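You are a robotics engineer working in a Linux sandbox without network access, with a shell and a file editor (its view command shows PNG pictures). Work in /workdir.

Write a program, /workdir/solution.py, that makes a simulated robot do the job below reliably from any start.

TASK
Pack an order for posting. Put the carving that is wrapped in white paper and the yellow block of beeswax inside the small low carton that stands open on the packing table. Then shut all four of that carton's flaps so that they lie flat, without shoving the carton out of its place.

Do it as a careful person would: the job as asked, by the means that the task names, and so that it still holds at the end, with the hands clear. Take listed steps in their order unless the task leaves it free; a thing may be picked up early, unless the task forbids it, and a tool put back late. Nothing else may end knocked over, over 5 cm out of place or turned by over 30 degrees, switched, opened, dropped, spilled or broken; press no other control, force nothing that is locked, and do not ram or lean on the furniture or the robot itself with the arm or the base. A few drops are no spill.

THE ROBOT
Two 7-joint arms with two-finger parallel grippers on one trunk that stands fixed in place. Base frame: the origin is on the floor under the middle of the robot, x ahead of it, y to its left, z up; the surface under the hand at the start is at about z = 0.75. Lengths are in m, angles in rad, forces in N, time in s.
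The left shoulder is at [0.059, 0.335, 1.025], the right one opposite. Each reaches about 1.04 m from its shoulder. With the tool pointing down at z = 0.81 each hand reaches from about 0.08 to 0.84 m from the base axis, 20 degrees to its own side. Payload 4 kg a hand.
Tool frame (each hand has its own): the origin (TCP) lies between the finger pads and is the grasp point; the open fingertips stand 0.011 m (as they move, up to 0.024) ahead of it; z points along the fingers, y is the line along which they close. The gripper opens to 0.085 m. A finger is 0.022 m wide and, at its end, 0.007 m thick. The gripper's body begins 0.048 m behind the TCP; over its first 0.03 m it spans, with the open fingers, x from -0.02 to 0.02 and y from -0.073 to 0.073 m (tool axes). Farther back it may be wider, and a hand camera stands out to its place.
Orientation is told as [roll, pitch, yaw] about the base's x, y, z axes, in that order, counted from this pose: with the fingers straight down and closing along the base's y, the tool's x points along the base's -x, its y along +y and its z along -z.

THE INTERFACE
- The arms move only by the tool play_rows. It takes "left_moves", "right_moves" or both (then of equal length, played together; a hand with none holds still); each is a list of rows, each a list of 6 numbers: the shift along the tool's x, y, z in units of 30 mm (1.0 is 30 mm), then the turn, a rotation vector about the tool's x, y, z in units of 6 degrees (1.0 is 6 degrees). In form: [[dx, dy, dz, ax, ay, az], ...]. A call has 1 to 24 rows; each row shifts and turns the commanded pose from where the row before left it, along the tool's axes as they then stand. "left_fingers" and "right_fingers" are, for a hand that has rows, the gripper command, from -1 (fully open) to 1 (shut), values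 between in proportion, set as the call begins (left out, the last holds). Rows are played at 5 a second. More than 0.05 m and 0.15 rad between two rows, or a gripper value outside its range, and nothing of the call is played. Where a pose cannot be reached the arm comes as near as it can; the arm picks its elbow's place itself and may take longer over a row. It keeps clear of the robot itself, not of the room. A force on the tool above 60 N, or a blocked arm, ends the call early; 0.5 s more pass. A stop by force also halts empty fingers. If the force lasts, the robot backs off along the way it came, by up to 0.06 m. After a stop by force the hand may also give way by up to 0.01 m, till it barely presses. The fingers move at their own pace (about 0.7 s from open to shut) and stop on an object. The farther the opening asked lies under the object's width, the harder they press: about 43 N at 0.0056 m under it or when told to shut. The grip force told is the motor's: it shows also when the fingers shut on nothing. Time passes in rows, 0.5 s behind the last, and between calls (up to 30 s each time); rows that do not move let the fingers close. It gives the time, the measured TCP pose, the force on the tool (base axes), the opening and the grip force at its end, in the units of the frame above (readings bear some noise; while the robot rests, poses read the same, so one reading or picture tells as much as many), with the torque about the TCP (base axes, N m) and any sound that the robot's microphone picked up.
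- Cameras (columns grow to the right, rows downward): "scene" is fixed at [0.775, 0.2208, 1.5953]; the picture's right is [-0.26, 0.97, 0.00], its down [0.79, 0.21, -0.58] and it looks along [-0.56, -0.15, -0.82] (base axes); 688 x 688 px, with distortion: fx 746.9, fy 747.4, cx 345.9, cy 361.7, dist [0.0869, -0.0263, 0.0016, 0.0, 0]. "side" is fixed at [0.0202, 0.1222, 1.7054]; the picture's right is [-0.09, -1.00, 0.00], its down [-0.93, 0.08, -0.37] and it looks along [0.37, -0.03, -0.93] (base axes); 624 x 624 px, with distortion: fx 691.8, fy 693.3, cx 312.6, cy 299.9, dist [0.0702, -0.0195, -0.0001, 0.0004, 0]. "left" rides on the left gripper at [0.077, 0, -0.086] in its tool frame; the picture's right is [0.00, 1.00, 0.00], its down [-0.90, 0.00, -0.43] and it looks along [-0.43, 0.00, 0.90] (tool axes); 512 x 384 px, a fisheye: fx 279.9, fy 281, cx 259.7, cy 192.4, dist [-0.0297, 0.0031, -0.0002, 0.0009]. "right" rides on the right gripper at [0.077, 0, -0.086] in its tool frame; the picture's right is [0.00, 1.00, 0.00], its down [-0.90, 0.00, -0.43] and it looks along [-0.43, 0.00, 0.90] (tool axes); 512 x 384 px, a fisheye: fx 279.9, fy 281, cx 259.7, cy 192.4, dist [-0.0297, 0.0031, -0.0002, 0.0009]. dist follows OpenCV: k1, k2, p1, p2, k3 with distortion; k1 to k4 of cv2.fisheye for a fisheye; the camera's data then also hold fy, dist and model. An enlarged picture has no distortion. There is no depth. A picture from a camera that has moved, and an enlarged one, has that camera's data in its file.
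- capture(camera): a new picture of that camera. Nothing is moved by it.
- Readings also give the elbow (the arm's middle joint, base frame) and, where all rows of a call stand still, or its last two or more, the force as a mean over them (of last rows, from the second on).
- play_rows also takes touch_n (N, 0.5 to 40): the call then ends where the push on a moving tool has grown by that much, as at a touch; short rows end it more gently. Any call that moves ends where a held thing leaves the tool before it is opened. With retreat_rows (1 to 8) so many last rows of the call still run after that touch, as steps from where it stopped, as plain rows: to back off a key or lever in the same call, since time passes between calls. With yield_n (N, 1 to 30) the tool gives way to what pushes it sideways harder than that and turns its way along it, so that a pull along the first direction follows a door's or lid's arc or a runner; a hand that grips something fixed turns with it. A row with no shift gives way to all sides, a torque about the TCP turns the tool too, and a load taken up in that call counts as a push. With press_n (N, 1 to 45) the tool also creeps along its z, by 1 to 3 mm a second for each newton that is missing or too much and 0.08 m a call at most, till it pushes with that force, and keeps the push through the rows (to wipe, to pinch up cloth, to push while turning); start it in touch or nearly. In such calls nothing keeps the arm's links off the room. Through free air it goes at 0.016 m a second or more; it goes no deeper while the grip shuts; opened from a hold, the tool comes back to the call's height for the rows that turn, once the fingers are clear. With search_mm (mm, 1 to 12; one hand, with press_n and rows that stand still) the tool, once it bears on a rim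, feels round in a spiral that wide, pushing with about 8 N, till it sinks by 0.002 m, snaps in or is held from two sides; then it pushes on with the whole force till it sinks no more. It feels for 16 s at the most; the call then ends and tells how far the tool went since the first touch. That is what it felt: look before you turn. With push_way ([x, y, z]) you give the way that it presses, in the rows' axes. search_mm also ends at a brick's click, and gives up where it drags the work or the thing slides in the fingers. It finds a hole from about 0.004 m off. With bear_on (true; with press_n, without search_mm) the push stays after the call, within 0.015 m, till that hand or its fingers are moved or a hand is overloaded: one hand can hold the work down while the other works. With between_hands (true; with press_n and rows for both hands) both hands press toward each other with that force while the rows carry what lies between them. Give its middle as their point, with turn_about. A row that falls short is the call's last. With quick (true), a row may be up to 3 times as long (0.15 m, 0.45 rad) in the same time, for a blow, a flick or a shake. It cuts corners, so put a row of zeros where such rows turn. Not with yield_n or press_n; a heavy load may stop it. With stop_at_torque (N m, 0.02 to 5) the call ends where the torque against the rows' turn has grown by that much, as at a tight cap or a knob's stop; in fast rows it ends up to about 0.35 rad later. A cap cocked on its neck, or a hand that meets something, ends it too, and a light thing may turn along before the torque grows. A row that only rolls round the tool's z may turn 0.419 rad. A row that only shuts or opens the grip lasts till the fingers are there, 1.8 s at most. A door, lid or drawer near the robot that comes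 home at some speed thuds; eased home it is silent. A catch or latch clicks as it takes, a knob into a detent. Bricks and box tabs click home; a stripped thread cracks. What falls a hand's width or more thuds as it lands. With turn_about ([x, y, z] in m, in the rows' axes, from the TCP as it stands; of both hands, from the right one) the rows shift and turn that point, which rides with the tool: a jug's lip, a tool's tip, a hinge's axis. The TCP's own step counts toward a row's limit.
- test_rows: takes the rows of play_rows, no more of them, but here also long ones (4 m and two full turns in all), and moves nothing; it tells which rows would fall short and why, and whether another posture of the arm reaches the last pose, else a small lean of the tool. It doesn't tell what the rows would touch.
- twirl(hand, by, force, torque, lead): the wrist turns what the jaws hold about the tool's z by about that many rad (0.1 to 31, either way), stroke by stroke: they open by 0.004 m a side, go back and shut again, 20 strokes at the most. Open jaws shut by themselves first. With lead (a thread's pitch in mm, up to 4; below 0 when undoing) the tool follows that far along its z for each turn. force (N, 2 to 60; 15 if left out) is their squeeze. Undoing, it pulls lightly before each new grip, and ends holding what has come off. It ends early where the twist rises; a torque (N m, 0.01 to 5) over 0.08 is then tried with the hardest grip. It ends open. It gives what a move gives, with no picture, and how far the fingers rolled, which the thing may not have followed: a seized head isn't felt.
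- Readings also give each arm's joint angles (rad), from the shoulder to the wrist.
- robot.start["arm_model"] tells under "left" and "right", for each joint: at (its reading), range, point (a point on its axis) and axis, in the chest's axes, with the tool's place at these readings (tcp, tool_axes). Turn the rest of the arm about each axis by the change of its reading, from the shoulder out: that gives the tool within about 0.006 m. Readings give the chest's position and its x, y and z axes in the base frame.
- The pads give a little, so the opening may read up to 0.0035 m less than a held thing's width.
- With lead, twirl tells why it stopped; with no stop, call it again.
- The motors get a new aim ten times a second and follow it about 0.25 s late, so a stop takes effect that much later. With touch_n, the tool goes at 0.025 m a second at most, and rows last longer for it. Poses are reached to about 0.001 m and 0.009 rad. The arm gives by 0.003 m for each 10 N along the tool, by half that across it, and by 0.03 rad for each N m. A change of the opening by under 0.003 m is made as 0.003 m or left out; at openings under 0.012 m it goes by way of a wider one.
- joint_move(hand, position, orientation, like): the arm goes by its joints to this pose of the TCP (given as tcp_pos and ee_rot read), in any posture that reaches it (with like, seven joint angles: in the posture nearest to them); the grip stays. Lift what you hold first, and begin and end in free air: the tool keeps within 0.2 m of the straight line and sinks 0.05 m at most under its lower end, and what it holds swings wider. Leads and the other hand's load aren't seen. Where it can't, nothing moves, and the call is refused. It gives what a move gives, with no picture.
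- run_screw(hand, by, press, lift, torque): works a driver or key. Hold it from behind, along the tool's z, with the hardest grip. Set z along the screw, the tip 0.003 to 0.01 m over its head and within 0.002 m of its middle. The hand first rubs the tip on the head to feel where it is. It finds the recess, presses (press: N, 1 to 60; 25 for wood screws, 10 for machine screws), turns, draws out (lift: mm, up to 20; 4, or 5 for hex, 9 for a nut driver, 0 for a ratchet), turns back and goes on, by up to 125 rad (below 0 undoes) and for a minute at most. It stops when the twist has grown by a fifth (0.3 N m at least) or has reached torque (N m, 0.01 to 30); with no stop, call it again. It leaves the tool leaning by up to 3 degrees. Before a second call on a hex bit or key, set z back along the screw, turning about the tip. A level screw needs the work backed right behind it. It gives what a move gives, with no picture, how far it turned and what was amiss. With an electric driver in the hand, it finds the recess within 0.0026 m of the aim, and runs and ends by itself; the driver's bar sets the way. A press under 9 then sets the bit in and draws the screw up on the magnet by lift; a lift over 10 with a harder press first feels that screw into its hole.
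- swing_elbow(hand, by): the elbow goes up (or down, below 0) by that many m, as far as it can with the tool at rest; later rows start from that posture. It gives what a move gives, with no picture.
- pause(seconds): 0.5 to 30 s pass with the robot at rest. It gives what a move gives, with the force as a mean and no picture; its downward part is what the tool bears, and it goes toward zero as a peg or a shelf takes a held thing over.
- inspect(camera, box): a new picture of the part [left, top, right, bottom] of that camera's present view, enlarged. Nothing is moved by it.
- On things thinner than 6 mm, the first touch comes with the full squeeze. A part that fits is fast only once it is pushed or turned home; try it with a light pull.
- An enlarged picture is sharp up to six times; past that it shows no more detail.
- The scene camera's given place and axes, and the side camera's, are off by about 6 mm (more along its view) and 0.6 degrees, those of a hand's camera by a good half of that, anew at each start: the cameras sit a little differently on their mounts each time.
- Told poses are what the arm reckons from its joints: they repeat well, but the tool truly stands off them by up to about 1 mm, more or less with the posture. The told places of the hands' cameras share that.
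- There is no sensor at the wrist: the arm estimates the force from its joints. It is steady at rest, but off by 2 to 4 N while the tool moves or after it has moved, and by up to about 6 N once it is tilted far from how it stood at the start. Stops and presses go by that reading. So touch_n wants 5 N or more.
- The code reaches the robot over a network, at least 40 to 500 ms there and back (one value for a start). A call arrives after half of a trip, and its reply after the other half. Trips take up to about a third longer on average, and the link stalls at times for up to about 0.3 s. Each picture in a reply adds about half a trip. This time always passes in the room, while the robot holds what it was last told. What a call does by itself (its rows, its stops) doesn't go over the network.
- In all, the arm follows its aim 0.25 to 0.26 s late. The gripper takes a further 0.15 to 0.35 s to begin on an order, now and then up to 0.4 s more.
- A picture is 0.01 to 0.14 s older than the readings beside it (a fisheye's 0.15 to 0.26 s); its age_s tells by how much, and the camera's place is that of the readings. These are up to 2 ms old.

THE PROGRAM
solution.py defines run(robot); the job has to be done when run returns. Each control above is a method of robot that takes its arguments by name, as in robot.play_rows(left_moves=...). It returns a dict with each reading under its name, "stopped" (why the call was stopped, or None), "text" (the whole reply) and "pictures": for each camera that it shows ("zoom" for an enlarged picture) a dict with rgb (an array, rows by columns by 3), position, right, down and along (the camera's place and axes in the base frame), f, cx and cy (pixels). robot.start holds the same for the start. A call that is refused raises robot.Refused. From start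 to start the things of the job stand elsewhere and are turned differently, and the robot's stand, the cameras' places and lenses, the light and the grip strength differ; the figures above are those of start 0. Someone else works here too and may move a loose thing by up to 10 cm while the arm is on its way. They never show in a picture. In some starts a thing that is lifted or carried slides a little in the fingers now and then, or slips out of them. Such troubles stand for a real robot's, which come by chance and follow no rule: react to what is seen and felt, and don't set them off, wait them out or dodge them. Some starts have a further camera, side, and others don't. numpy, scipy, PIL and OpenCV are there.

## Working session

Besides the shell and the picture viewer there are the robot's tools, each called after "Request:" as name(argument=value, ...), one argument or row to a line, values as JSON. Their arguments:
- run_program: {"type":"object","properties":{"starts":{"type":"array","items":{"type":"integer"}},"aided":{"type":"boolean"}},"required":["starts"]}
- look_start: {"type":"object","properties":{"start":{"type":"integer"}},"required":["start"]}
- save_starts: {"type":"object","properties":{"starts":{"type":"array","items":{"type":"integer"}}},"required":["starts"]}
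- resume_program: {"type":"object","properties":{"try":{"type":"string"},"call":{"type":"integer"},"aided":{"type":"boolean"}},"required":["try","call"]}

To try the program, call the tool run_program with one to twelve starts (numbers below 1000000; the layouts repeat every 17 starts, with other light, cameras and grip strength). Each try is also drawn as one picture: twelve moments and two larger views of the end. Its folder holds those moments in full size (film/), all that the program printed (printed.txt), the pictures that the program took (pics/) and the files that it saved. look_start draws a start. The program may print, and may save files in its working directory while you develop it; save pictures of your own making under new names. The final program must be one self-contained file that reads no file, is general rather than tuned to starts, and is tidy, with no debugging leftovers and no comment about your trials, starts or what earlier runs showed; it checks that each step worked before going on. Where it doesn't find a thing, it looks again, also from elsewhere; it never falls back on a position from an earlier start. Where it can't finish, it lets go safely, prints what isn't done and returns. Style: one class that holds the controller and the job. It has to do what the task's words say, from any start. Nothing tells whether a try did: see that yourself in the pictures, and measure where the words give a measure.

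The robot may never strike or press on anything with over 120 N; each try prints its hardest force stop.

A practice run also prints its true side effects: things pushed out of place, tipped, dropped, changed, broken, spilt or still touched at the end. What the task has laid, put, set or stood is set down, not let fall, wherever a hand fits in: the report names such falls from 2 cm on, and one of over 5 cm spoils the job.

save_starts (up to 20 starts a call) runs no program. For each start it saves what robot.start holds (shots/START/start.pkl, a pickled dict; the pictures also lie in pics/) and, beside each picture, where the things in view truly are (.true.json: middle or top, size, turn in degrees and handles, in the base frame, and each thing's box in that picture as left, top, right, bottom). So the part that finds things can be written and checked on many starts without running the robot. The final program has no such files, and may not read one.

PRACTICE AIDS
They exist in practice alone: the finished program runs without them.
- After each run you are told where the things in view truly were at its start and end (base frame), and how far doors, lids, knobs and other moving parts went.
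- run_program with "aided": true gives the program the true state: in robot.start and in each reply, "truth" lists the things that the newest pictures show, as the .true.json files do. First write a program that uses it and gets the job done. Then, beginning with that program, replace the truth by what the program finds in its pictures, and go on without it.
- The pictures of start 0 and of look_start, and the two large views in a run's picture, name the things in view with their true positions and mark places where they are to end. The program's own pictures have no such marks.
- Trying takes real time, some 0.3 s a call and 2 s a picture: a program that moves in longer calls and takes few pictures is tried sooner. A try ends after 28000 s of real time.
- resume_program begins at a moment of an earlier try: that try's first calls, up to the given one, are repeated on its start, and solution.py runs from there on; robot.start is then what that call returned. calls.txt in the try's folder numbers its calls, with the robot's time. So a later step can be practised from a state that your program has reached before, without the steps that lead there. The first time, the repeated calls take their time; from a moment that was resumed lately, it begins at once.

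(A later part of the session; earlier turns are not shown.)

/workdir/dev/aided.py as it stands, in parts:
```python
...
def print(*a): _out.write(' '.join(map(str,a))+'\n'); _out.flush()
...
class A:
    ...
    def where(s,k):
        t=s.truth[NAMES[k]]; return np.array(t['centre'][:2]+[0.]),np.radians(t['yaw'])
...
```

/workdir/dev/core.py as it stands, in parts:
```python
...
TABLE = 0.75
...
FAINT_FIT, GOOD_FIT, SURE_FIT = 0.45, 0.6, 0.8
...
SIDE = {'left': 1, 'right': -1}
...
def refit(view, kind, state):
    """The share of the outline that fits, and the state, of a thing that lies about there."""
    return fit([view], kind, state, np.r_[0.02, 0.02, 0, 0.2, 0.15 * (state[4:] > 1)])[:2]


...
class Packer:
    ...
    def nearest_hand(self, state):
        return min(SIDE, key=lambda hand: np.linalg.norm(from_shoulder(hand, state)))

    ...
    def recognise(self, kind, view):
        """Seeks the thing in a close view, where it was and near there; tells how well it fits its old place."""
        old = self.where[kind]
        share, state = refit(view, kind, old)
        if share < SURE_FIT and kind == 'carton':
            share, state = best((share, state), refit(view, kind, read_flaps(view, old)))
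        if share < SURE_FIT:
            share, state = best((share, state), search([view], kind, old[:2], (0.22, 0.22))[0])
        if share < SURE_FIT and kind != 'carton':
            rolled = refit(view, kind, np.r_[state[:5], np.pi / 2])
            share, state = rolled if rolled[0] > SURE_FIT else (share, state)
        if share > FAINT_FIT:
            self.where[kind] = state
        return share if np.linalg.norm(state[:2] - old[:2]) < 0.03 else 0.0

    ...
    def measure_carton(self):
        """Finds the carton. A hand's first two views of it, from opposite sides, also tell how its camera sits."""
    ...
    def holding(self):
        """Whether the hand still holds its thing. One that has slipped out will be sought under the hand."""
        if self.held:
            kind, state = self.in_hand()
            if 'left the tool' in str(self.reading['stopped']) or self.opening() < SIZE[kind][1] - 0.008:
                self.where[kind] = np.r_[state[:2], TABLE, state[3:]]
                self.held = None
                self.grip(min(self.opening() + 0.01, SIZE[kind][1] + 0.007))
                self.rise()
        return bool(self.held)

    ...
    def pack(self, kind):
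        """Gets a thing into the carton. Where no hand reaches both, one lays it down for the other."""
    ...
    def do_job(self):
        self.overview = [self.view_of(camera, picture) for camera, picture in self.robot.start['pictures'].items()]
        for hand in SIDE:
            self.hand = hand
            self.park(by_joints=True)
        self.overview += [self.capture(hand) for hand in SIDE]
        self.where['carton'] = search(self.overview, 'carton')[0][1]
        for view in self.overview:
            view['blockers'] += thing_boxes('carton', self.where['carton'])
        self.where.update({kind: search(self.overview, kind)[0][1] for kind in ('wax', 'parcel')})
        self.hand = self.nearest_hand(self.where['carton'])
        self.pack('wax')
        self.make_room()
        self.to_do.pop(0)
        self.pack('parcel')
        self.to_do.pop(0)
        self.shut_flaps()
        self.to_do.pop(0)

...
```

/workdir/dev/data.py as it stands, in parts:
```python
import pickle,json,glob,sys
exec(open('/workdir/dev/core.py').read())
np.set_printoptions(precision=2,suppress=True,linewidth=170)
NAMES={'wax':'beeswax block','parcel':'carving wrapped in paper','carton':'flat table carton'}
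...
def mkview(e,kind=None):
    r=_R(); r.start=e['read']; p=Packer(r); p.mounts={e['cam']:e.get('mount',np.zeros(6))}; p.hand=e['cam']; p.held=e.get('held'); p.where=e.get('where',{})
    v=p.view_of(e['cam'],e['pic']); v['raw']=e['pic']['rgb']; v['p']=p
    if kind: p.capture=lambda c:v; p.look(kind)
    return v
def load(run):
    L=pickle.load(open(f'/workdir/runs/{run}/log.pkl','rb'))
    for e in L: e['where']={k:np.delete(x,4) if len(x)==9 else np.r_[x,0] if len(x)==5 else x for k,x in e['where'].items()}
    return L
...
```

View /workdir/dev/t.png

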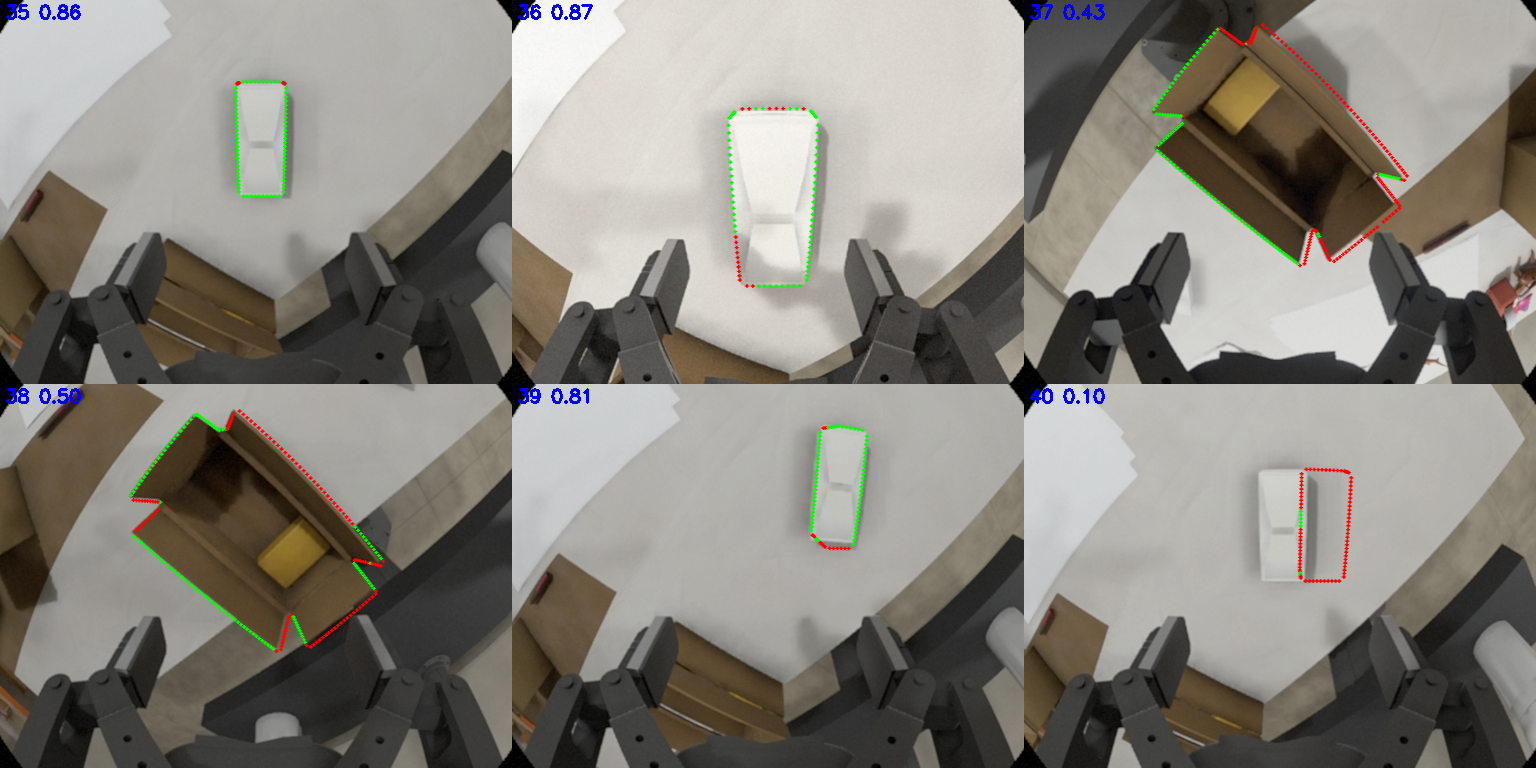

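```bash
cd /workdir; python3 - <<'E'
s=open('dev/core.py').read()
def rep(a,b):
    global s
    assert s.count(a)==1,a
    s=s.replace(a,b)
rep('''        share, state = refit(view, kind, old)
        if share < SURE_FIT and kind == 'carton':''','''        share, state = refit(view, kind, old if kind == 'carton' else np.r_[old[:5], 0])
        if share < SURE_FIT and kind == 'carton':''')
rep('''        self.hand = self.nearest_hand(self.where['carton'])
        self.pack('wax')''','''        self.hand = self.nearest_hand(self.where['carton'])
        self.measure_carton()
        self.pack('wax')''')
open('dev/core.py','w').write(s)
E
python3 - <<'E'
exec(open('/workdir/dev/data.py').read())
import os
for f in sorted(glob.glob('/workdir/runs/*/log.pkl')):
    run=f.split('/')[-2]
    if not (13<=int(run[:3])<=20 or run=='026_start14'): continue
    L=load(run)
    for i,e in enumerate(L):
        for k in('wax','parcel'):
            if e['tag'] in('locate_'+k,'pick_'+k) and e['cam'] in SIDE and k in e['where'] and NAMES[k] in e['truth']:
                t=e['truth'][NAMES[k]]; old=e['where'][k]
                if (60<t['tilt']<120 or old[5]>1) and e['read'][e['cam']+'_tcp_pos'][2]<1.02:
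                    v=mkview(e,k); p=v['p']; p.where={a:b.copy() for a,b in e['where'].items()}
                    r=p.recognise(k,v); s=p.where[k]
                    print(run,i,k,'tilt',t['tilt'],'oldroll %.2f'%old[5],'-> %.2f roll %.2f err %.0f'%(r,s[5],1000*np.linalg.norm(s[:2]-t['centre'][:2])))
E
```

```text
017_start9 11 wax tilt 90 oldroll 0.00 -> 0.96 roll 1.52 err 9
018_start16 11 wax tilt 90 oldroll 0.00 -> 1.00 roll 1.56 err 3
018_start16 14 wax tilt 90 oldroll 0.00 -> 0.88 roll 1.53 err 2
020_start16 11 wax tilt 90 oldroll 0.00 -> 1.00 roll 1.56 err 3
026_start14 40 parcel tilt 0 oldroll 1.38 -> 1.00 roll 0.00 err 3
```

```bash
cd /workdir; cp dev/core.py solution.py; cp dev/core.py dev/core_v6.py; awk 'length>120' solution.py; python3 -c "import solution"; python3 -m pyflakes solution.py 2>&1 | head; grep -c "" solution.py
```

```text
python3.13: No module named pyflakes
901
```

Request:
run_program(
  starts=[211,212,213,214,215,216,217,218,219],
  aided=false,
)

```text
start 211: the program ran to its end; ended at 212 s after 86 calls; force stops 0; side effects: none; picture: runs/027_start211/film.png
truly, at the start (base frame, m): carving wrapped in paper middle [0.444, -0.294, 0.766], turned -72.0 degrees; flat table carton top [0.363, 0.021, 0.753], turned 153.0 degrees; beeswax block middle [0.43, 0.238, 0.762], turned -97.0 degrees; flat table carton first short flap middle [0.455, -0.026, 0.841], turned to 110.0 degrees (shut 0.0, open 110.0); flat table carton second short flap middle [0.271, 0.068, 0.841], turned to 110.0 degrees (shut 0.0, open 110.0); flat table carton front long flap middle [0.39, 0.073, 0.846], turned to 110.0 degrees (shut 0.0, open 110.0); flat table carton back long flap middle [0.336, -0.031, 0.846], turned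 to 110.0 degrees (shut 0.0, open 110.0); flat table carton middle [0.363, 0.021, 0.783], turned 153.0 degrees; tall table carton first short flap middle [0.67, 0.337, 0.894], turned to -0.0 degrees (shut 0.0, open 110.0); tall table carton back long flap middle [0.663, 0.391, 0.899], turned to -0.0 degrees (shut 0.0, open 110.0); tall table carton front long flap middle [0.719, 0.361, 0.899], turned to -0.0 degrees (shut 0.0, open 110.0); tall table carton second short flap middle [0.712, 0.415, 0.894], turned to -0.0 degrees (shut 0.0, open 110.0); dark red pen middle [0.677, 0.163, 0.757], turned 78.0 degrees; tall table carton middle [0.691, 0.376, 0.821], turned 61.0 degrees
truly, at the end (base frame, m): carving wrapped in paper middle [0.388, 0.008, 0.77], turned -28.0 degrees; flat table carton top [0.363, 0.021, 0.753], turned 153.0 degrees; beeswax block middle [0.306, 0.051, 0.766], turned -117.0 degrees; flat table carton first short flap middle [0.426, -0.011, 0.818], turned to -0.0 degrees (shut 0.0, open 110.0); flat table carton second short flap middle [0.3, 0.054, 0.818], turned to -0.0 degrees (shut 0.0, open 110.0); flat table carton front long flap middle [0.375, 0.044, 0.823], turned to -0.0 degrees (shut 0.0, open 110.0); flat table carton back long flap middle [0.351, -0.002, 0.823], turned to -0.0 degrees (shut 0.0, open 110.0); tall table carton back long flap middle [0.663, 0.391, 0.899], turned to -0.0 degrees (shut 0.0, open 110.0); tall table carton first short flap middle [0.67, 0.337, 0.894], turned to -0.0 degrees (shut 0.0, open 110.0); tall table carton middle [0.691, 0.376, 0.821], turned 61.0 degrees
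truly, parts that move: flat table carton first short flap turns from 0 (shut) to 110 (open) degrees: 110 at the start, -0 to 110 on the way, -0 at the end; flat table carton second short flap turns from 0 (shut) to 110 (open) degrees: 110 at the start, -0 to 110 on the way, -0 at the end; flat table carton front long flap turns from 0 (shut) to 110 (open) degrees: 110 at the start, -0 to 155.1 on the way, -0 at the end; flat table carton back long flap turns from 0 (shut) to 110 (open) degrees: 110 at the start, -0 to 155.1 on the way, -0 at the end; tall table carton first short flap turns from 0 (shut) to 110 (open) degrees: -0 at the start, -0 to -0 on the way, -0 at the end; tall table carton back long flap turns from 0 (shut) to 110 (open) degrees: -0 at the start, -0 to -0 on the way, -0 at the end; tall table carton front long flap turns from 0 (shut) to 110 (open) degrees: -0 at the start, -0 to -0 on the way, -0 at the end; tall table carton second short flap turns from 0 (shut) to 110 (open) degrees: -0 at the start, -0 to -0 on the way, -0 at the end
The beeswax and the carving are in the carton, and its four flaps are shut.

start 212: the program ran to its end; ended at 205 s after 87 calls; force stops 0; side effects: none; picture: runs/027_start212/film.png
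truly, at the start (base frame, m): carving wrapped in paper middle [0.423, -0.27, 0.766], turned 0.0 degrees; flat table carton top [0.405, -0.035, 0.753], turned -99.0 degrees; beeswax block middle [0.272, 0.368, 0.762], turned -67.0 degrees; flat table carton first short flap middle [0.421, 0.067, 0.841], turned to 110.0 degrees (shut 0.0, open 110.0); flat table carton second short flap middle [0.389, -0.137, 0.841], turned to 110.0 degrees (shut 0.0, open 110.0); flat table carton front long flap middle [0.347, -0.026, 0.846], turned to 110.0 degrees (shut 0.0, open 110.0); flat table carton back long flap middle [0.463, -0.044, 0.846], turned to 110.0 degrees (shut 0.0, open 110.0); tall table carton first short flap middle [0.62, 0.287, 0.894], turned to -0.0 degrees (shut 0.0, open 110.0); tall table carton back long flap middle [0.613, 0.342, 0.899], turned to -0.0 degrees (shut 0.0, open 110.0); tall table carton front long flap middle [0.669, 0.311, 0.899], turned to -0.0 degrees (shut 0.0, open 110.0); tall table carton second short flap middle [0.662, 0.366, 0.894], turned to -0.0 degrees (shut 0.0, open 110.0); tall table carton middle [0.641, 0.326, 0.821], turned 62.0 degrees; dark red pen middle [0.627, 0.113, 0.757], turned 78.0 degrees; flat table carton middle [0.405, -0.035, 0.783], turned -99.0 degrees
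truly, at the end (base frame, m): carving wrapped in paper middle [0.402, -0.059, 0.77], turned 81.0 degrees; flat table carton top [0.405, -0.035, 0.753], turned -99.0 degrees; beeswax block middle [0.414, 0.031, 0.766], turned -9.0 degrees; flat table carton first short flap middle [0.416, 0.036, 0.818], turned to -0.0 degrees (shut 0.0, open 110.0); flat table carton second short flap middle [0.394, -0.105, 0.818], turned to -0.0 degrees (shut 0.0, open 110.0); flat table carton front long flap middle [0.379, -0.031, 0.823], turned to -0.0 degrees (shut 0.0, open 110.0); flat table carton back long flap middle [0.431, -0.039, 0.823], turned to -0.0 degrees (shut 0.0, open 110.0); tall table carton back long flap middle [0.613, 0.342, 0.899], turned to -0.0 degrees (shut 0.0, open 110.0); tall table carton first short flap middle [0.62, 0.287, 0.894], turned to -0.0 degrees (shut 0.0, open 110.0); tall table carton front long flap middle [0.669, 0.311, 0.899], turned to -0.0 degrees (shut 0.0, open 110.0); tall table carton middle [0.641, 0.326, 0.821], turned 62.0 degrees; pale pink wrapping sheet middle [0.704, -0.46, 0.764], its own corners [[0.769, -0.585, 0.764], [0.795, -0.356, 0.776], [0.638, -0.338, 0.781], [0.613, -0.565, 0.75]], 100% lying open
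truly, parts that move: flat table carton first short flap turns from 0 (shut) to 110 (open) degrees: 110 at the start, -0 to 110 on the way, -0 at the end; flat table carton second short flap turns from 0 (shut) to 110 (open) degrees: 110 at the start, -0 to 110 on the way, -0 at the end; flat table carton front long flap turns from 0 (shut) to 110 (open) degrees: 110 at the start, -0 to 144.6 on the way, -0 at the end; flat table carton back long flap turns from 0 (shut) to 110 (open) degrees: 110 at the start, -0 to 154.9 on the way, -0 at the end; tall table carton first short flap turns from 0 (shut) to 110 (open) degrees: -0 at the start, -0 to -0 on the way, -0 at the end; tall table carton back long flap turns from 0 (shut) to 110 (open) degrees: -0 at the start, -0 to -0 on the way, -0 at the end; tall table carton front long flap turns from 0 (shut) to 110 (open) degrees: -0 at the start, -0 to -0 on the way, -0 at the end; tall table carton second short flap turns from 0 (shut) to 110 (open) degrees: -0 at the start, -0 to -0 on the way, -0 at the end
The beeswax and the carving are in the carton, and its four flaps are shut.

start 213: the program ran to its end; ended at 222 s after 100 calls; force stops 0; side effects: none; picture: runs/027_start213/film.png
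truly, at the start (base frame, m): carving wrapped in paper middle [0.396, -0.323, 0.766], turned 27.0 degrees; flat table carton top [0.373, -0.079, 0.753], turned -14.0 degrees; beeswax block middle [0.364, 0.305, 0.762], turned 124.0 degrees; flat table carton first short flap middle [0.273, -0.054, 0.841], turned to 110.0 degrees (shut 0.0, open 110.0); flat table carton second short flap middle [0.473, -0.104, 0.841], turned to 110.0 degrees (shut 0.0, open 110.0); flat table carton front long flap middle [0.359, -0.135, 0.846], turned to 110.0 degrees (shut 0.0, open 110.0); flat table carton back long flap middle [0.387, -0.023, 0.846], turned to 110.0 degrees (shut 0.0, open 110.0); tall table carton first short flap middle [0.67, 0.287, 0.894], turned to -0.0 degrees (shut 0.0, open 110.0); tall table carton back long flap middle [0.663, 0.341, 0.899], turned to -0.0 degrees (shut 0.0, open 110.0); flat table carton middle [0.373, -0.079, 0.783], turned -14.0 degrees; tall table carton front long flap middle [0.719, 0.311, 0.899], turned to -0.0 degrees (shut 0.0, open 110.0); dark red pen middle [0.677, 0.113, 0.757], turned 78.0 degrees; tall table carton second short flap middle [0.712, 0.365, 0.894], turned to -0.0 degrees (shut 0.0, open 110.0); tall table carton middle [0.691, 0.326, 0.821], turned 61.0 degrees
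truly, at the end (base frame, m): carving wrapped in paper middle [0.399, -0.086, 0.77], turned -14.0 degrees; flat table carton top [0.373, -0.079, 0.753], turned -14.0 degrees; beeswax block middle [0.309, -0.063, 0.766], turned 77.0 degrees; flat table carton first short flap middle [0.304, -0.062, 0.818], turned to -0.0 degrees (shut 0.0, open 110.0); flat table carton second short flap middle [0.442, -0.096, 0.818], turned to -0.0 degrees (shut 0.0, open 110.0); flat table carton front long flap middle [0.367, -0.104, 0.823], turned to -0.0 degrees (shut 0.0, open 110.0); flat table carton back long flap middle [0.379, -0.053, 0.823], turned to -0.0 degrees (shut 0.0, open 110.0); tall table carton back long flap middle [0.663, 0.341, 0.899], turned to -0.0 degrees (shut 0.0, open 110.0); tall table carton first short flap middle [0.67, 0.287, 0.894], turned to -0.0 degrees (shut 0.0, open 110.0); tall table carton front long flap middle [0.719, 0.311, 0.899], turned to -0.0 degrees (shut 0.0, open 110.0)
truly, parts that move: flat table carton first short flap turns from 0 (shut) to 110 (open) degrees: 110 at the start, -0 to 110 on the way, -0 at the end; flat table carton second short flap turns from 0 (shut) to 110 (open) degrees: 110 at the start, -0 to 110 on the way, -0 at the end; flat table carton front long flap turns from 0 (shut) to 110 (open) degrees: 110 at the start, -0 to 153.7 on the way, -0 at the end; flat table carton back long flap turns from 0 (shut) to 110 (open) degrees: 110 at the start, -0 to 146.3 on the way, -0 at the end; tall table carton first short flap turns from 0 (shut) to 110 (open) degrees: -0 at the start, -0 to -0 on the way, -0 at the end; tall table carton back long flap turns from 0 (shut) to 110 (open) degrees: -0 at the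 start, -0 to -0 on the way, -0 at the end; tall table carton front long flap turns from 0 (shut) to 110 (open) degrees: -0 at the start, -0 to -0 on the way, -0 at the end; tall table carton second short flap turns from 0 (shut) to 110 (open) degrees: -0 at the start, -0 to -0 on the way, -0 at the end
The beeswax and the carving are in the carton, and its four flaps are shut.

start 214: the program ran to its end; ended at 229 s after 96 calls; force stops 0; side effects: none; picture: runs/027_start214/film.png
truly, at the start (base frame, m): carving wrapped in paper middle [0.516, -0.259, 0.766], turned 53.0 degrees; flat table carton top [0.368, -0.104, 0.753], turned -90.0 degrees; beeswax block middle [0.308, 0.333, 0.762], turned 73.0 degrees; flat table carton first short flap middle [0.367, -0.001, 0.841], turned to 110.0 degrees (shut 0.0, open 110.0); flat table carton second short flap middle [0.369, -0.207, 0.841], turned to 110.0 degrees (shut 0.0, open 110.0); flat table carton front long flap middle [0.31, -0.104, 0.846], turned to 110.0 degrees (shut 0.0, open 110.0); flat table carton back long flap middle [0.426, -0.104, 0.846], turned to 110.0 degrees (shut 0.0, open 110.0); flat table carton middle [0.368, -0.104, 0.783], turned -90.0 degrees; tall table carton first short flap middle [0.67, 0.337, 0.894], turned to -0.0 degrees (shut 0.0, open 110.0); dark red pen middle [0.677, 0.163, 0.757], turned 78.0 degrees; pale pink wrapping sheet middle [0.732, -0.38, 0.755], its own corners [[0.853, -0.449, 0.751], [0.843, -0.293, 0.763], [0.612, -0.311, 0.758], [0.622, -0.465, 0.756]], 100% lying open; pale pink wrapping sheet middle [0.754, -0.411, 0.764], its own corners [[0.819, -0.535, 0.764], [0.845, -0.307, 0.776], [0.688, -0.288, 0.781], [0.663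, -0.515, 0.75]], 100% lying open; tall table carton back long flap middle [0.663, 0.391, 0.899], turned to -0.0 degrees (shut 0.0, open 110.0); tall table carton front long flap middle [0.719, 0.361, 0.899], turned to -0.0 degrees (shut 0.0, open 110.0); pale pink wrapping sheet middle [0.816, -0.412, 0.753], its own corners [[0.888, -0.531, 0.75], [0.896, -0.302, 0.767], [0.743, -0.294, 0.75], [0.734, -0.524, 0.75]], 100% lying open; tall table carton middle [0.691, 0.376, 0.821], turned 61.0 degrees
truly, at the end (base frame, m): carving wrapped in paper middle [0.367, -0.133, 0.77], turned 89.0 degrees; flat table carton top [0.369, -0.104, 0.753], turned -89.0 degrees; beeswax block middle [0.368, -0.04, 0.766], turned 1.0 degrees; flat table carton first short flap middle [0.368, -0.033, 0.818], turned to -0.0 degrees (shut 0.0, open 110.0); flat table carton second short flap middle [0.369, -0.175, 0.818], turned to -0.0 degrees (shut 0.0, open 110.0); flat table carton front long flap middle [0.343, -0.104, 0.823], turned to -0.0 degrees (shut 0.0, open 110.0); flat table carton back long flap middle [0.395, -0.104, 0.823], turned to -0.0 degrees (shut 0.0, open 110.0); tall table carton back long flap middle [0.663, 0.391, 0.899], turned to -0.0 degrees (shut 0.0, open 110.0); tall table carton first short flap middle [0.67, 0.337, 0.894], turned to -0.0 degrees (shut 0.0, open 110.0); tall table carton front long flap middle [0.719, 0.361, 0.899], turned to -0.0 degrees (shut 0.0, open 110.0); tall table carton middle [0.691, 0.376, 0.821], turned 61.0 degrees
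truly, parts that move: flat table carton first short flap turns from 0 (shut) to 110 (open) degrees: 110 at the start, -0 to 110 on the way, -0 at the end; flat table carton second short flap turns from 0 (shut) to 110 (open) degrees: 110 at the start, -0 to 110.1 on the way, -0 at the end; flat table carton front long flap turns from 0 (shut) to 110 (open) degrees: 110 at the start, -0 to 154.5 on the way, -0 at the end; flat table carton back long flap turns from 0 (shut) to 110 (open) degrees: 110 at the start, -0 to 141.2 on the way, -0 at the end; tall table carton first short flap turns from 0 (shut) to 110 (open) degrees: -0 at the start, -0 to -0 on the way, -0 at the end; tall table carton back long flap turns from 0 (shut) to 110 (open) degrees: -0 at the start, -0 to -0 on the way, -0 at the end; tall table carton front long flap turns from 0 (shut) to 110 (open) degrees: -0 at the start, -0 to -0 on the way, -0 at the end; tall table carton second short flap turns from 0 (shut) to 110 (open) degrees: -0 at the start, -0 to -0 on the way, -0 at the end
The beeswax and the carving are in the carton, and its four flaps are shut.

start 215: the program ran to its end; ended at 191 s after 83 calls; force stops 0; side effects: wrapped carving was dropped, not set down; carving wrapped in paper was let fall 14 cm into its place; picture: runs/027_start215/film.png
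truly, at the start (base frame, m): carving wrapped in paper middle [0.546, -0.357, 0.766], turned -99.0 degrees; flat table carton top [0.497, -0.128, 0.753], turned -32.0 degrees; beeswax block middle [0.299, 0.259, 0.762], turned -85.0 degrees; flat table carton first short flap middle [0.41, -0.073, 0.841], turned to 110.0 degrees (shut 0.0, open 110.0); flat table carton second short flap middle [0.584, -0.183, 0.841], turned to 110.0 degrees (shut 0.0, open 110.0); flat table carton front long flap middle [0.466, -0.177, 0.846], turned to 110.0 degrees (shut 0.0, open 110.0); flat table carton back long flap middle [0.528, -0.079, 0.846], turned to 110.0 degrees (shut 0.0, open 110.0); tall table carton first short flap middle [0.67, 0.287, 0.894], turned to -0.0 degrees (shut 0.0, open 110.0); tall table carton back long flap middle [0.663, 0.342, 0.899], turned to -0.0 degrees (shut 0.0, open 110.0); flat table carton middle [0.497, -0.128, 0.783], turned -32.0 degrees; dark red pen middle [0.677, 0.113, 0.757], turned 78.0 degrees; tall table carton front long flap middle [0.719, 0.311, 0.899], turned to -0.0 degrees (shut 0.0, open 110.0); pale pink wrapping sheet middle [0.732, -0.43, 0.755], its own corners [[0.853, -0.498, 0.751], [0.843, -0.342, 0.763], [0.613, -0.361, 0.758], [0.623, -0.515, 0.756]], 100% lying open; tall table carton second short flap middle [0.712, 0.366, 0.894], turned to -0.0 degrees (shut 0.0, open 110.0); tall table carton middle [0.691, 0.326, 0.821], turned 62.0 degrees; pale pink wrapping sheet middle [0.754, -0.46, 0.764], its own corners [[0.819, -0.585, 0.764], [0.845, -0.356, 0.776], [0.688, -0.338, 0.781], [0.663, -0.565, 0.75]], 100% lying open
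truly, at the end (base frame, m): carving wrapped in paper middle [0.513, -0.157, 0.77], turned 146.0 degrees; flat table carton top [0.497, -0.128, 0.753], turned -32.0 degrees; beeswax block middle [0.442, -0.093, 0.766], turned -121.0 degrees; flat table carton first short flap middle [0.437, -0.09, 0.818], turned to -0.0 degrees (shut 0.0, open 110.0); flat table carton second short flap middle [0.557, -0.165, 0.818], turned to -0.0 degrees (shut 0.0, open 110.0); flat table carton front long flap middle [0.483, -0.15, 0.823], turned to -0.0 degrees (shut 0.0, open 110.0); flat table carton back long flap middle [0.511, -0.106, 0.823], turned to -0.0 degrees (shut 0.0, open 110.0); tall table carton back long flap middle [0.663, 0.342, 0.899], turned to -0.0 degrees (shut 0.0, open 110.0); tall table carton first short flap middle [0.67, 0.287, 0.894], turned to -0.0 degrees (shut 0.0, open 110.0); tall table carton front long flap middle [0.719, 0.311, 0.899], turned to -0.0 degrees (shut 0.0, open 110.0)
truly, parts that move: flat table carton first short flap turns from 0 (shut) to 110 (open) degrees: 110 at the start, -0 to 110 on the way, -0 at the end; flat table carton second short flap turns from 0 (shut) to 110 (open) degrees: 110 at the start, -0 to 110 on the way, -0 at the end; flat table carton front long flap turns from 0 (shut) to 110 (open) degrees: 110 at the start, -0 to 110.1 on the way, -0 at the end; flat table carton back long flap turns from 0 (shut) to 110 (open) degrees: 110 at the start, -0 to 110.1 on the way, -0 at the end; tall table carton first short flap turns from 0 (shut) to 110 (open) degrees: -0 at the start, -0 to -0 on the way, -0 at the end; tall table carton back long flap turns from 0 (shut) to 110 (open) degrees: -0 at the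 start, -0 to -0 on the way, -0 at the end; tall table carton front long flap turns from 0 (shut) to 110 (open) degrees: -0 at the start, -0 to -0 on the way, -0 at the end; tall table carton second short flap turns from 0 (shut) to 110 (open) degrees: -0 at the start, -0 to -0 on the way, -0 at the end
The beeswax and the carving are in the carton, and its four flaps are shut.

start 216: the program ran to its end; ended at 186 s after 83 calls; force stops 0; side effects: none; picture: runs/027_start216/film.png
truly, at the start (base frame, m): carving wrapped in paper middle [0.404, -0.303, 0.766], turned 22.0 degrees; flat table carton top [0.575, -0.206, 0.753], turned -75.0 degrees; beeswax block middle [0.373, 0.266, 0.762], turned -165.0 degrees; flat table carton first short flap middle [0.549, -0.106, 0.841], turned to 110.0 degrees (shut 0.0, open 110.0); flat table carton second short flap middle [0.601, -0.306, 0.841], turned to 110.0 degrees (shut 0.0, open 110.0); flat table carton front long flap middle [0.519, -0.22, 0.846], turned to 110.0 degrees (shut 0.0, open 110.0); flat table carton back long flap middle [0.631, -0.191, 0.846], turned to 110.0 degrees (shut 0.0, open 110.0); flat table carton middle [0.575, -0.206, 0.783], turned -75.0 degrees; tall table carton first short flap middle [0.72, 0.287, 0.894], turned to -0.0 degrees (shut 0.0, open 110.0); dark red pen middle [0.727, 0.113, 0.757], turned 78.0 degrees; tall table carton back long flap middle [0.713, 0.342, 0.899], turned to -0.0 degrees (shut 0.0, open 110.0); tall table carton front long flap middle [0.769, 0.311, 0.899], turned to -0.0 degrees (shut 0.0, open 110.0); tall table carton second short flap middle [0.762, 0.366, 0.894], turned to -0.0 degrees (shut 0.0, open 110.0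)
truly, at the end (base frame, m): carving wrapped in paper middle [0.583, -0.232, 0.77], turned 105.0 degrees; flat table carton top [0.575, -0.206, 0.753], turned -75.0 degrees; beeswax block middle [0.559, -0.144, 0.766], turned -166.0 degrees; flat table carton first short flap middle [0.557, -0.137, 0.818], turned to -0.0 degrees (shut 0.0, open 110.0); flat table carton second short flap middle [0.593, -0.274, 0.818], turned to -0.0 degrees (shut 0.0, open 110.0); flat table carton front long flap middle [0.55, -0.212, 0.823], turned to -0.0 degrees (shut 0.0, open 110.0); flat table carton back long flap middle [0.601, -0.199, 0.823], turned to -0.0 degrees (shut 0.0, open 110.0); tall table carton back long flap middle [0.713, 0.342, 0.899], turned to -0.0 degrees (shut 0.0, open 110.0); tall table carton second short flap middle [0.762, 0.366, 0.894], turned to -0.0 degrees (shut 0.0, open 110.0); tall table carton first short flap middle [0.72, 0.287, 0.894], turned to -0.0 degrees (shut 0.0, open 110.0)
truly, parts that move: flat table carton first short flap turns from 0 (shut) to 110 (open) degrees: 110 at the start, -0 to 110 on the way, -0 at the end; flat table carton second short flap turns from 0 (shut) to 110 (open) degrees: 110 at the start, -0 to 110.1 on the way, -0 at the end; flat table carton front long flap turns from 0 (shut) to 110 (open) degrees: 110 at the start, -0 to 149.3 on the way, -0 at the end; flat table carton back long flap turns from 0 (shut) to 110 (open) degrees: 110 at the start, -0 to 154.1 on the way, -0 at the end; tall table carton first short flap turns from 0 (shut) to 110 (open) degrees: -0 at the start, -0 to -0 on the way, -0 at the end; tall table carton back long flap turns from 0 (shut) to 110 (open) degrees: -0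 at the start, -0 to -0 on the way, -0 at the end; tall table carton front long flap turns from 0 (shut) to 110 (open) degrees: -0 at the start, -0 to -0 on the way, -0 at the end; tall table carton second short flap turns from 0 (shut) to 110 (open) degrees: -0 at the start, -0 to -0 on the way, -0 at the end
The beeswax and the carving are in the carton, and its four flaps are shut.

start 217: the program ran to its end; ended at 266 s after 123 calls; force stops 0; side effects: none; picture: runs/027_start217/film.png
truly, at the start (base frame, m): carving wrapped in paper middle [0.534, -0.461, 0.766], turned -124.0 degrees; flat table carton top [0.554, -0.144, 0.753], turned 90.0 degrees; beeswax block middle [0.591, 0.366, 0.762], turned -61.0 degrees; flat table carton first short flap middle [0.554, -0.247, 0.841], turned to 110.0 degrees (shut 0.0, open 110.0); flat table carton second short flap middle [0.554, -0.041, 0.841], turned to 110.0 degrees (shut 0.0, open 110.0); flat table carton front long flap middle [0.612, -0.144, 0.846], turned to 110.0 degrees (shut 0.0, open 110.0); flat table carton back long flap middle [0.496, -0.144, 0.846], turned to 110.0 degrees (shut 0.0, open 110.0); flat table carton middle [0.554, -0.144, 0.783], turned 90.0 degrees; tall table carton first short flap middle [0.72, 0.287, 0.894], turned to -0.0 degrees (shut 0.0, open 110.0); tall table carton back long flap middle [0.713, 0.342, 0.899], turned to -0.0 degrees (shut 0.0, open 110.0); dark red pen middle [0.727, 0.113, 0.757], turned 78.0 degrees; tall table carton front long flap middle [0.769, 0.311, 0.899], turned to -0.0 degrees (shut 0.0, open 110.0)
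truly, at the end (base frame, m): carving wrapped in paper middle [0.555, -0.17, 0.77], turned -90.0 degrees; flat table carton top [0.554, -0.144, 0.753], turned 90.0 degrees; beeswax block middle [0.554, -0.078, 0.766], turned 0.0 degrees; flat table carton first short flap middle [0.554, -0.215, 0.818], turned to -0.0 degrees (shut 0.0, open 110.0); flat table carton second short flap middle [0.554, -0.073, 0.818], turned to -0.0 degrees (shut 0.0, open 110.0); flat table carton front long flap middle [0.58, -0.144, 0.823], turned to -0.0 degrees (shut 0.0, open 110.0); flat table carton back long flap middle [0.528, -0.144, 0.823], turned to -0.0 degrees (shut 0.0, open 110.0); tall table carton back long flap middle [0.713, 0.342, 0.899], turned to -0.0 degrees (shut 0.0, open 110.0); tall table carton second short flap middle [0.762, 0.366, 0.894], turned to -0.0 degrees (shut 0.0, open 110.0); tall table carton first short flap middle [0.72, 0.287, 0.894], turned to -0.0 degrees (shut 0.0, open 110.0)
truly, parts that move: flat table carton first short flap turns from 0 (shut) to 110 (open) degrees: 110 at the start, -0 to 110 on the way, -0 at the end; flat table carton second short flap turns from 0 (shut) to 110 (open) degrees: 110 at the start, -0 to 110 on the way, -0 at the end; flat table carton front long flap turns from 0 (shut) to 110 (open) degrees: 110 at the start, -0 to 153 on the way, -0 at the end; flat table carton back long flap turns from 0 (shut) to 110 (open) degrees: 110 at the start, -0 to 148.7 on the way, -0 at the end; tall table carton first short flap turns from 0 (shut) to 110 (open) degrees: -0 at the start, -0 to -0 on the way, -0 at the end; tall table carton back long flap turns from 0 (shut) to 110 (open) degrees: -0 at the start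, -0 to -0 on the way, -0 at the end; tall table carton front long flap turns from 0 (shut) to 110 (open) degrees: -0 at the start, -0 to -0 on the way, -0 at the end; tall table carton second short flap turns from 0 (shut) to 110 (open) degrees: -0 at the start, -0 to -0 on the way, -0 at the end
The beeswax and the carving are in the carton, and its four flaps are shut.

start 218: the program ran to its end; ended at 201 s after 86 calls; force stops 0; side effects: none; picture: runs/027_start218/film.png
truly, at the start (base frame, m): carving wrapped in paper middle [0.509, -0.16, 0.766], turned -47.0 degrees; flat table carton top [0.414, 0.066, 0.753], turned 4.0 degrees; beeswax block middle [0.41, 0.464, 0.762], turned -94.0 degrees; flat table carton first short flap middle [0.311, 0.058, 0.841], turned to 110.0 degrees (shut 0.0, open 110.0); flat table carton second short flap middle [0.517, 0.074, 0.841], turned to 110.0 degrees (shut 0.0, open 110.0); flat table carton front long flap middle [0.418, 0.008, 0.846], turned to 110.0 degrees (shut 0.0, open 110.0); flat table carton back long flap middle [0.41, 0.124, 0.846], turned to 110.0 degrees (shut 0.0, open 110.0); flat table carton middle [0.414, 0.066, 0.783], turned 4.0 degrees; tall table carton first short flap middle [0.72, 0.337, 0.894], turned to -0.0 degrees (shut 0.0, open 110.0); tall table carton back long flap middle [0.713, 0.391, 0.899], turned to -0.0 degrees (shut 0.0, open 110.0); tall table carton front long flap middle [0.769, 0.361, 0.899], turned to -0.0 degrees (shut 0.0, open 110.0)
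truly, at the end (base frame, m): carving wrapped in paper middle [0.439, 0.069, 0.77], turned 4.0 degrees; flat table carton top [0.414, 0.066, 0.753], turned 4.0 degrees; beeswax block middle [0.348, 0.063, 0.766], turned 95.0 degrees; flat table carton first short flap middle [0.343, 0.061, 0.818], turned to -0.0 degrees (shut 0.0, open 110.0); flat table carton second short flap middle [0.485, 0.072, 0.818], turned to -0.0 degrees (shut 0.0, open 110.0); flat table carton front long flap middle [0.416, 0.041, 0.823], turned to -0.0 degrees (shut 0.0, open 110.0); flat table carton back long flap middle [0.412, 0.092, 0.823], turned to -0.0 degrees (shut 0.0, open 110.0); tall table carton back long flap middle [0.713, 0.391, 0.899], turned to -0.0 degrees (shut 0.0, open 110.0); tall table carton first short flap middle [0.72, 0.337, 0.894], turned to -0.0 degrees (shut 0.0, open 110.0); tall table carton front long flap middle [0.769, 0.361, 0.899], turned to -0.0 degrees (shut 0.0, open 110.0)
truly, parts that move: flat table carton first short flap turns from 0 (shut) to 110 (open) degrees: 110 at the start, -0 to 110 on the way, -0 at the end; flat table carton second short flap turns from 0 (shut) to 110 (open) degrees: 110 at the start, -0 to 110 on the way, -0 at the end; flat table carton front long flap turns from 0 (shut) to 110 (open) degrees: 110 at the start, -0 to 147.8 on the way, -0 at the end; flat table carton back long flap turns from 0 (shut) to 110 (open) degrees: 110 at the start, -0 to 154.2 on the way, -0 at the end; tall table carton first short flap turns from 0 (shut) to 110 (open) degrees: -0 at the start, -0 to -0 on the way, -0 at the end; tall table carton back long flap turns from 0 (shut) to 110 (open) degrees: -0 at the start, -0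 to -0 on the way, -0 at the end; tall table carton front long flap turns from 0 (shut) to 110 (open) degrees: -0 at the start, -0 to -0 on the way, -0 at the end; tall table carton second short flap turns from 0 (shut) to 110 (open) degrees: -0 at the start, -0 to -0 on the way, -0 at the end
The beeswax and the carving are in the carton, and its four flaps are shut.

start 219: the program ran to its end; ended at 194 s after 87 calls; force stops 0; side effects: none; picture: runs/027_start219/film.png
truly, at the start (base frame, m): carving wrapped in paper middle [0.389, -0.315, 0.766], turned -161.0 degrees; flat table carton top [0.331, -0.122, 0.753], turned 95.0 degrees; beeswax block middle [0.359, 0.081, 0.762], turned 11.0 degrees; flat table carton first short flap middle [0.34, -0.225, 0.841], turned to 110.0 degrees (shut 0.0, open 110.0); flat table carton second short flap middle [0.322, -0.019, 0.841], turned to 110.0 degrees (shut 0.0, open 110.0); flat table carton front long flap middle [0.389, -0.117, 0.846], turned to 110.0 degrees (shut 0.0, open 110.0); flat table carton back long flap middle [0.273, -0.127, 0.846], turned to 110.0 degrees (shut 0.0, open 110.0); tall table carton first short flap middle [0.67, 0.237, 0.894], turned to -0.0 degrees (shut 0.0, open 110.0); dark red pen middle [0.677, 0.063, 0.757], turned 78.0 degrees; tall table carton front long flap middle [0.719, 0.261, 0.899], turned to -0.0 degrees (shut 0.0, open 110.0); tall table carton back long flap middle [0.663, 0.291, 0.899], turned to -0.0 degrees (shut 0.0, open 110.0); flat table carton middle [0.331, -0.122, 0.783], turned 95.0 degrees; tall table carton second short flap middle [0.712, 0.315, 0.894], turned to -0.0 degrees (shut 0.0, open 110.0); tall table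 carton middle [0.691, 0.276, 0.821], turned 61.0 degrees; white wrapping sheet middle [0.797, -0.119, 0.751], its own corners [[0.867, -0.359, 0.751], [0.986, 0.044, 0.751], [0.727, 0.121, 0.752], [0.608, -0.282, 0.75]], 100% lying open; white wrapping sheet middle [0.806, -0.128, 0.751], its own corners [[0.886, -0.364, 0.751], [0.988, 0.043, 0.751], [0.726, 0.108, 0.751], [0.624, -0.299, 0.75]], 100% lying open
truly, at the end (base frame, m): carving wrapped in paper middle [0.333, -0.149, 0.77], turned -85.0 degrees; flat table carton top [0.332, -0.122, 0.753], turned 95.0 degrees; beeswax block middle [0.326, -0.057, 0.766], turned 4.0 degrees; flat table carton first short flap middle [0.338, -0.193, 0.818], turned to -0.0 degrees (shut 0.0, open 110.0); flat table carton second short flap middle [0.325, -0.051, 0.818], turned to -0.0 degrees (shut 0.0, open 110.0); flat table carton front long flap middle [0.357, -0.12, 0.823], turned to -0.0 degrees (shut 0.0, open 110.0); flat table carton back long flap middle [0.306, -0.124, 0.823], turned to -0.0 degrees (shut 0.0, open 110.0); tall table carton back long flap middle [0.663, 0.291, 0.899], turned to -0.0 degrees (shut 0.0, open 110.0); tall table carton first short flap middle [0.67, 0.237, 0.894], turned to -0.0 degrees (shut 0.0, open 110.0)
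truly, parts that move: flat table carton first short flap turns from 0 (shut) to 110 (open) degrees: 110 at the start, -0 to 110 on the way, -0 at the end; flat table carton second short flap turns from 0 (shut) to 110 (open) degrees: 110 at the start, -0 to 110 on the way, -0 at the end; flat table carton front long flap turns from 0 (shut) to 110 (open) degrees: 110 at the start, -0 to 148.7 on the way, -0 at the end; flat table carton back long flap turns from 0 (shut) to 110 (open) degrees: 110 at the start, -0 to 153.6 on the way, -0 at the end; tall table carton first short flap turns from 0 (shut) to 110 (open) degrees: -0 at the start, -0 to -0 on the way, -0 at the end; tall table carton front long flap turns from 0 (shut) to 110 (open) degrees: -0 at the start, -0 to -0 on the way, -0 at the end; tall table carton back long flap turns from 0 (shut) to 110 (open) degrees: -0 at the start, -0 to -0 on the way, -0 at the end; tall table carton second short flap turns from 0 (shut) to 110 (open) degrees: -0 at the start, -0 to -0 on the way, -0 at the end
The beeswax and the carving are in the carton, and its four flaps are shut.
```

```bash
cd /workdir; sed -n 40,62p runs/027_start215/calls.txt | tr '\n' ';'; ls runs/027_start215/pics | grep png | tr '\n' ' '; ls runs/027_start215; cat /tmp/f.py | head -20
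```

```text
40 96.2 s play_rows;41 99.6 s play_rows;42 99.9 s capture;43 103.8 s play_rows;44 103.9 s capture;45 105.2 s play_rows;46 106.2 s play_rows;47 111.2 s play_rows;48 111.3 s capture;49 114.4 s play_rows;50 116.3 s play_rows;51 118.1 s play_rows;52 122.1 s play_rows;53 123.5 s play_rows;54 124.5 s play_rows;55 124.6 s capture;56 126.1 s play_rows;57 127.3 s play_rows;58 127.4 s capture;59 129.3 s play_rows;60 133.0 s play_rows;61 137.6 s play_rows;62 139.2 s play_rows;000_left.png 000_right.png 000_scene.png 000_side.png 005_left.png 006_right.png 009_right.png 012_right.png 016_left.png 019_left.png 021_left.png 026_left.png 033_left.png 041_left.png 053_left.png 057_right.png 060_right.png 065_right.png 074_right.png 077_right.png 092_right.png 107_right.png calls.txt
film
film.png
pics
printed.txt
solution.py
exec(open('/workdir/dev/data.py').read())
def pic(p):
    j=json.load(open(p+'.json')); j['rgb']=cv2.imread(p+'.png')[:,:,::-1].copy(); return j
def viewof(p,opening=0.0,mount=np.zeros(6)):
    j=pic(p); A=np.array([j['right'],j['down'],j['along']]).T; B=np.array([[0,1,0],[-0.9,0,-0.43],[-0.43,0,0.9]]).T; B/=np.linalg.norm(B,axis=0)
    R=A@B.T; tcp=np.array(j['position'])-R@[0.077,0,-0.086]
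    v=make_view(j,mount,gripper_boxes(tcp,R,opening)); v['raw']=j['rgb']; return v
if __name__=='__main__':
    c=np.r_[0.425,0.070,0.75,np.radians(-3),np.radians([110,110,150,150])]
    v=viewof('/workdir/runs/021_start102/pics/096_right'); sh,c0,m=fit([v],'carton',c,np.r_[.01,.01,0,.1,[.1]*4],DEPTH_ONLY); print(sh,c0[:4]*1000,np.degrees(c0[4:]),m*1000)
    ims=[draw(v,'carton',c0,1)]
    for n in('111','120'):
        v=viewof(f'/workdir/runs/021_start102/pics/{n}_right'); c=c0.copy(); c[4:6]=0
        r=read_flaps(v,c,95); sh,st,_=fit([v],'carton',r,[0.01,0.01,0,0.1]+[0.3]*4); print(np.degrees(r[4:]),sh,np.degrees(st[4:]))
        for k in (4,5):
            print([ (a,round(match(v,'carton',np.r_[c[:k],np.radians(a),c[k+1:]],0.008)+match(v,'carton',np.r_[c[:k],np.radians(a),c[k+1:]],0.004)/2,2)) for a in (0,95,110,130,150,160,170,180)])
        ims.append(draw(v,'carton',c,1))
    ims=[cv2.resize(i[:330,130:400],None,fx=2,fy=2,interpolation=cv2.INTER_CUBIC) for i in ims]
    tile(ims,3)
```

```bash
cd /workdir; python3 - <<'E'
import cv2,numpy as np
ims=[cv2.imread(f'runs/027_start215/pics/{n}_right.png') for n in ('060','065','074','077')]
cv2.imwrite('dev/t.png',(np.vstack([np.hstack(ims[:2]),np.hstack(ims[2:])])/255.)**0.7*255)
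E
```

```text
[ WARN:0@0.055] global loadsave.cpp:1063 imwrite_ Unsupported depth image for selected encoder is fallbacked to CV_8U.
```

View /workdir/dev/t.png

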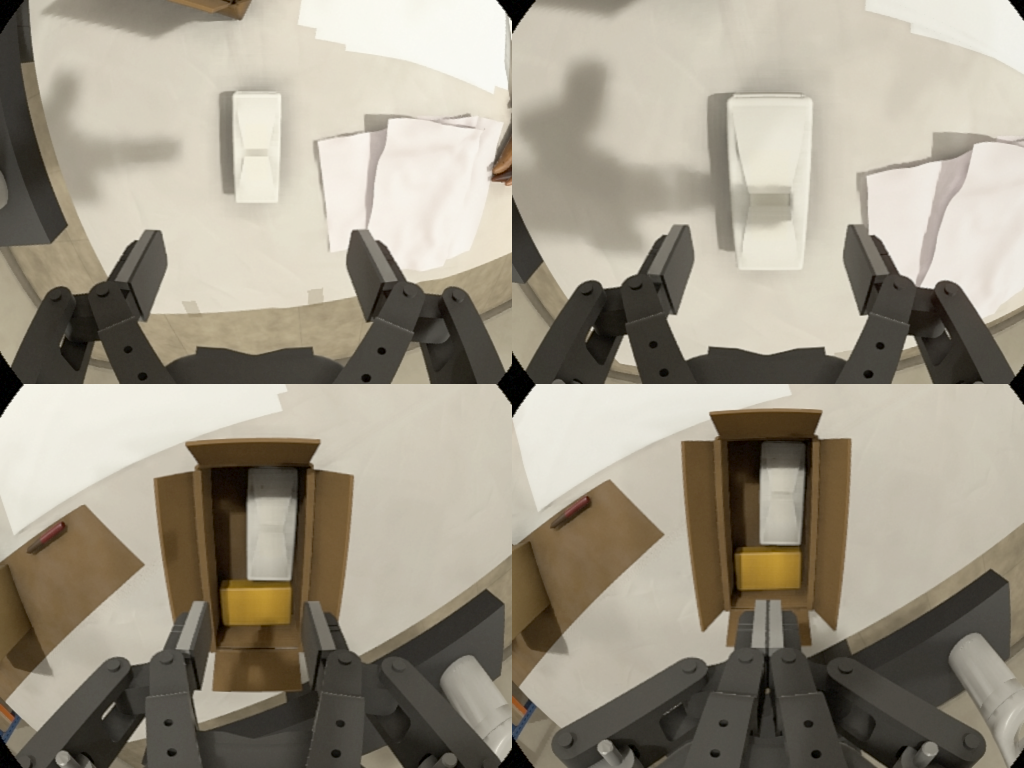

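```bash
cd /workdir; python3 - <<'E'
s=open('dev/core.py').read()
a='''                self.where[kind] = np.r_[state[:2], TABLE, state[3:]]
'''
assert s.count(a)==1
s=s.replace(a,'''                print(f'The {kind} slipped out of the fingers and fell.')
'''+a)
open('dev/core.py','w').write(s)
E
cp dev/core.py solution.py; cp dev/core.py dev/core_v7.py; awk 'length>120' solution.py; python3 -c "import solution"; grep -n "open(\|exec\|truth\|pickle" solution.py; grep -n "#" solution.py | cut -c1-140; sed -n '/def survey/,/def measure_carton/p' solution.py
```

```text
12:# A state is [x, y, z of the underside, yaw], followed by pitch and roll or, for the carton, by four flap angles.
21:# For each flap, the short ones first: the way it faces, its hinge's offset and height, and half its width.
25:# The rectangle that each thing shows from above: half length, half width, height, and a clear step of its cue.
31:# How far a camera's shift and turn may be off: all of them, or only its place along its view.
43:# How far the fingertips reach down a thing's sides, and the lowest TCP at which the knuckles clear the carton.
48:# ---- geometry
82:    # Nearer in, the elbow would fold up fully, or the upper arm would swing back past the upright.
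151:# ---- vision
354:    # ---- moving
403:        # Rows add to the commanded pose, which is not told: follow it, drawn toward what is measured.
449:    # ---- looking
562:    # ---- picking and placing
588:        # Beside something tall, the hand leans toward its camera and tries that on one side after the other.
794:    # ---- flaps
867:    # ---- the job
    def survey(self, kind, ahead, aside):
        """Searches new views of the whole table, from each free hand and from the fixed cameras, for a thing."""
        views = []
        for hand in [self.hand] if self.held else SIDE:
            self.use(hand)
            self.rise()
            self.move([np.array([ahead, aside * SIDE[hand], 1.1])], np.pi)
            views.append(self.look(kind))
        self.park()
        views += [self.look(kind, camera) for camera in self.robot.start['pictures'] if camera not in SIDE]
        return [state for _, state in search(views, kind)]

    def locate(self, kind):
        """Finds a thing from close by. If it is not surely there, searches the table from several places."""
        hand, seen = self.hand, [self.inspect(kind)]
        if self.sure(kind, seen[0][0]):
            return
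        for ahead, aside in ((0.5, 0.25), (0.4, 0.1), (0.55, 0.4)):
            places = [state for state in self.survey(kind, ahead, aside)
                      if all(np.linalg.norm(state[:2] - old[:2]) > 0.04 for _, old in seen[1:])]
            for self.where[kind] in places[:2]:
                self.use(hand if self.held else self.nearest_hand(self.where[kind]))
                seen.append(self.inspect(kind, touch_n=15))
                if self.sure(kind, seen[-1][0]):
                    self.use(hand)
                    return
        self.use(hand)
        share, self.where[kind] = best(*seen)
        if share < GOOD_FIT:
            raise RuntimeError(f'the {kind} was not found')

    def measure_carton(self):
```

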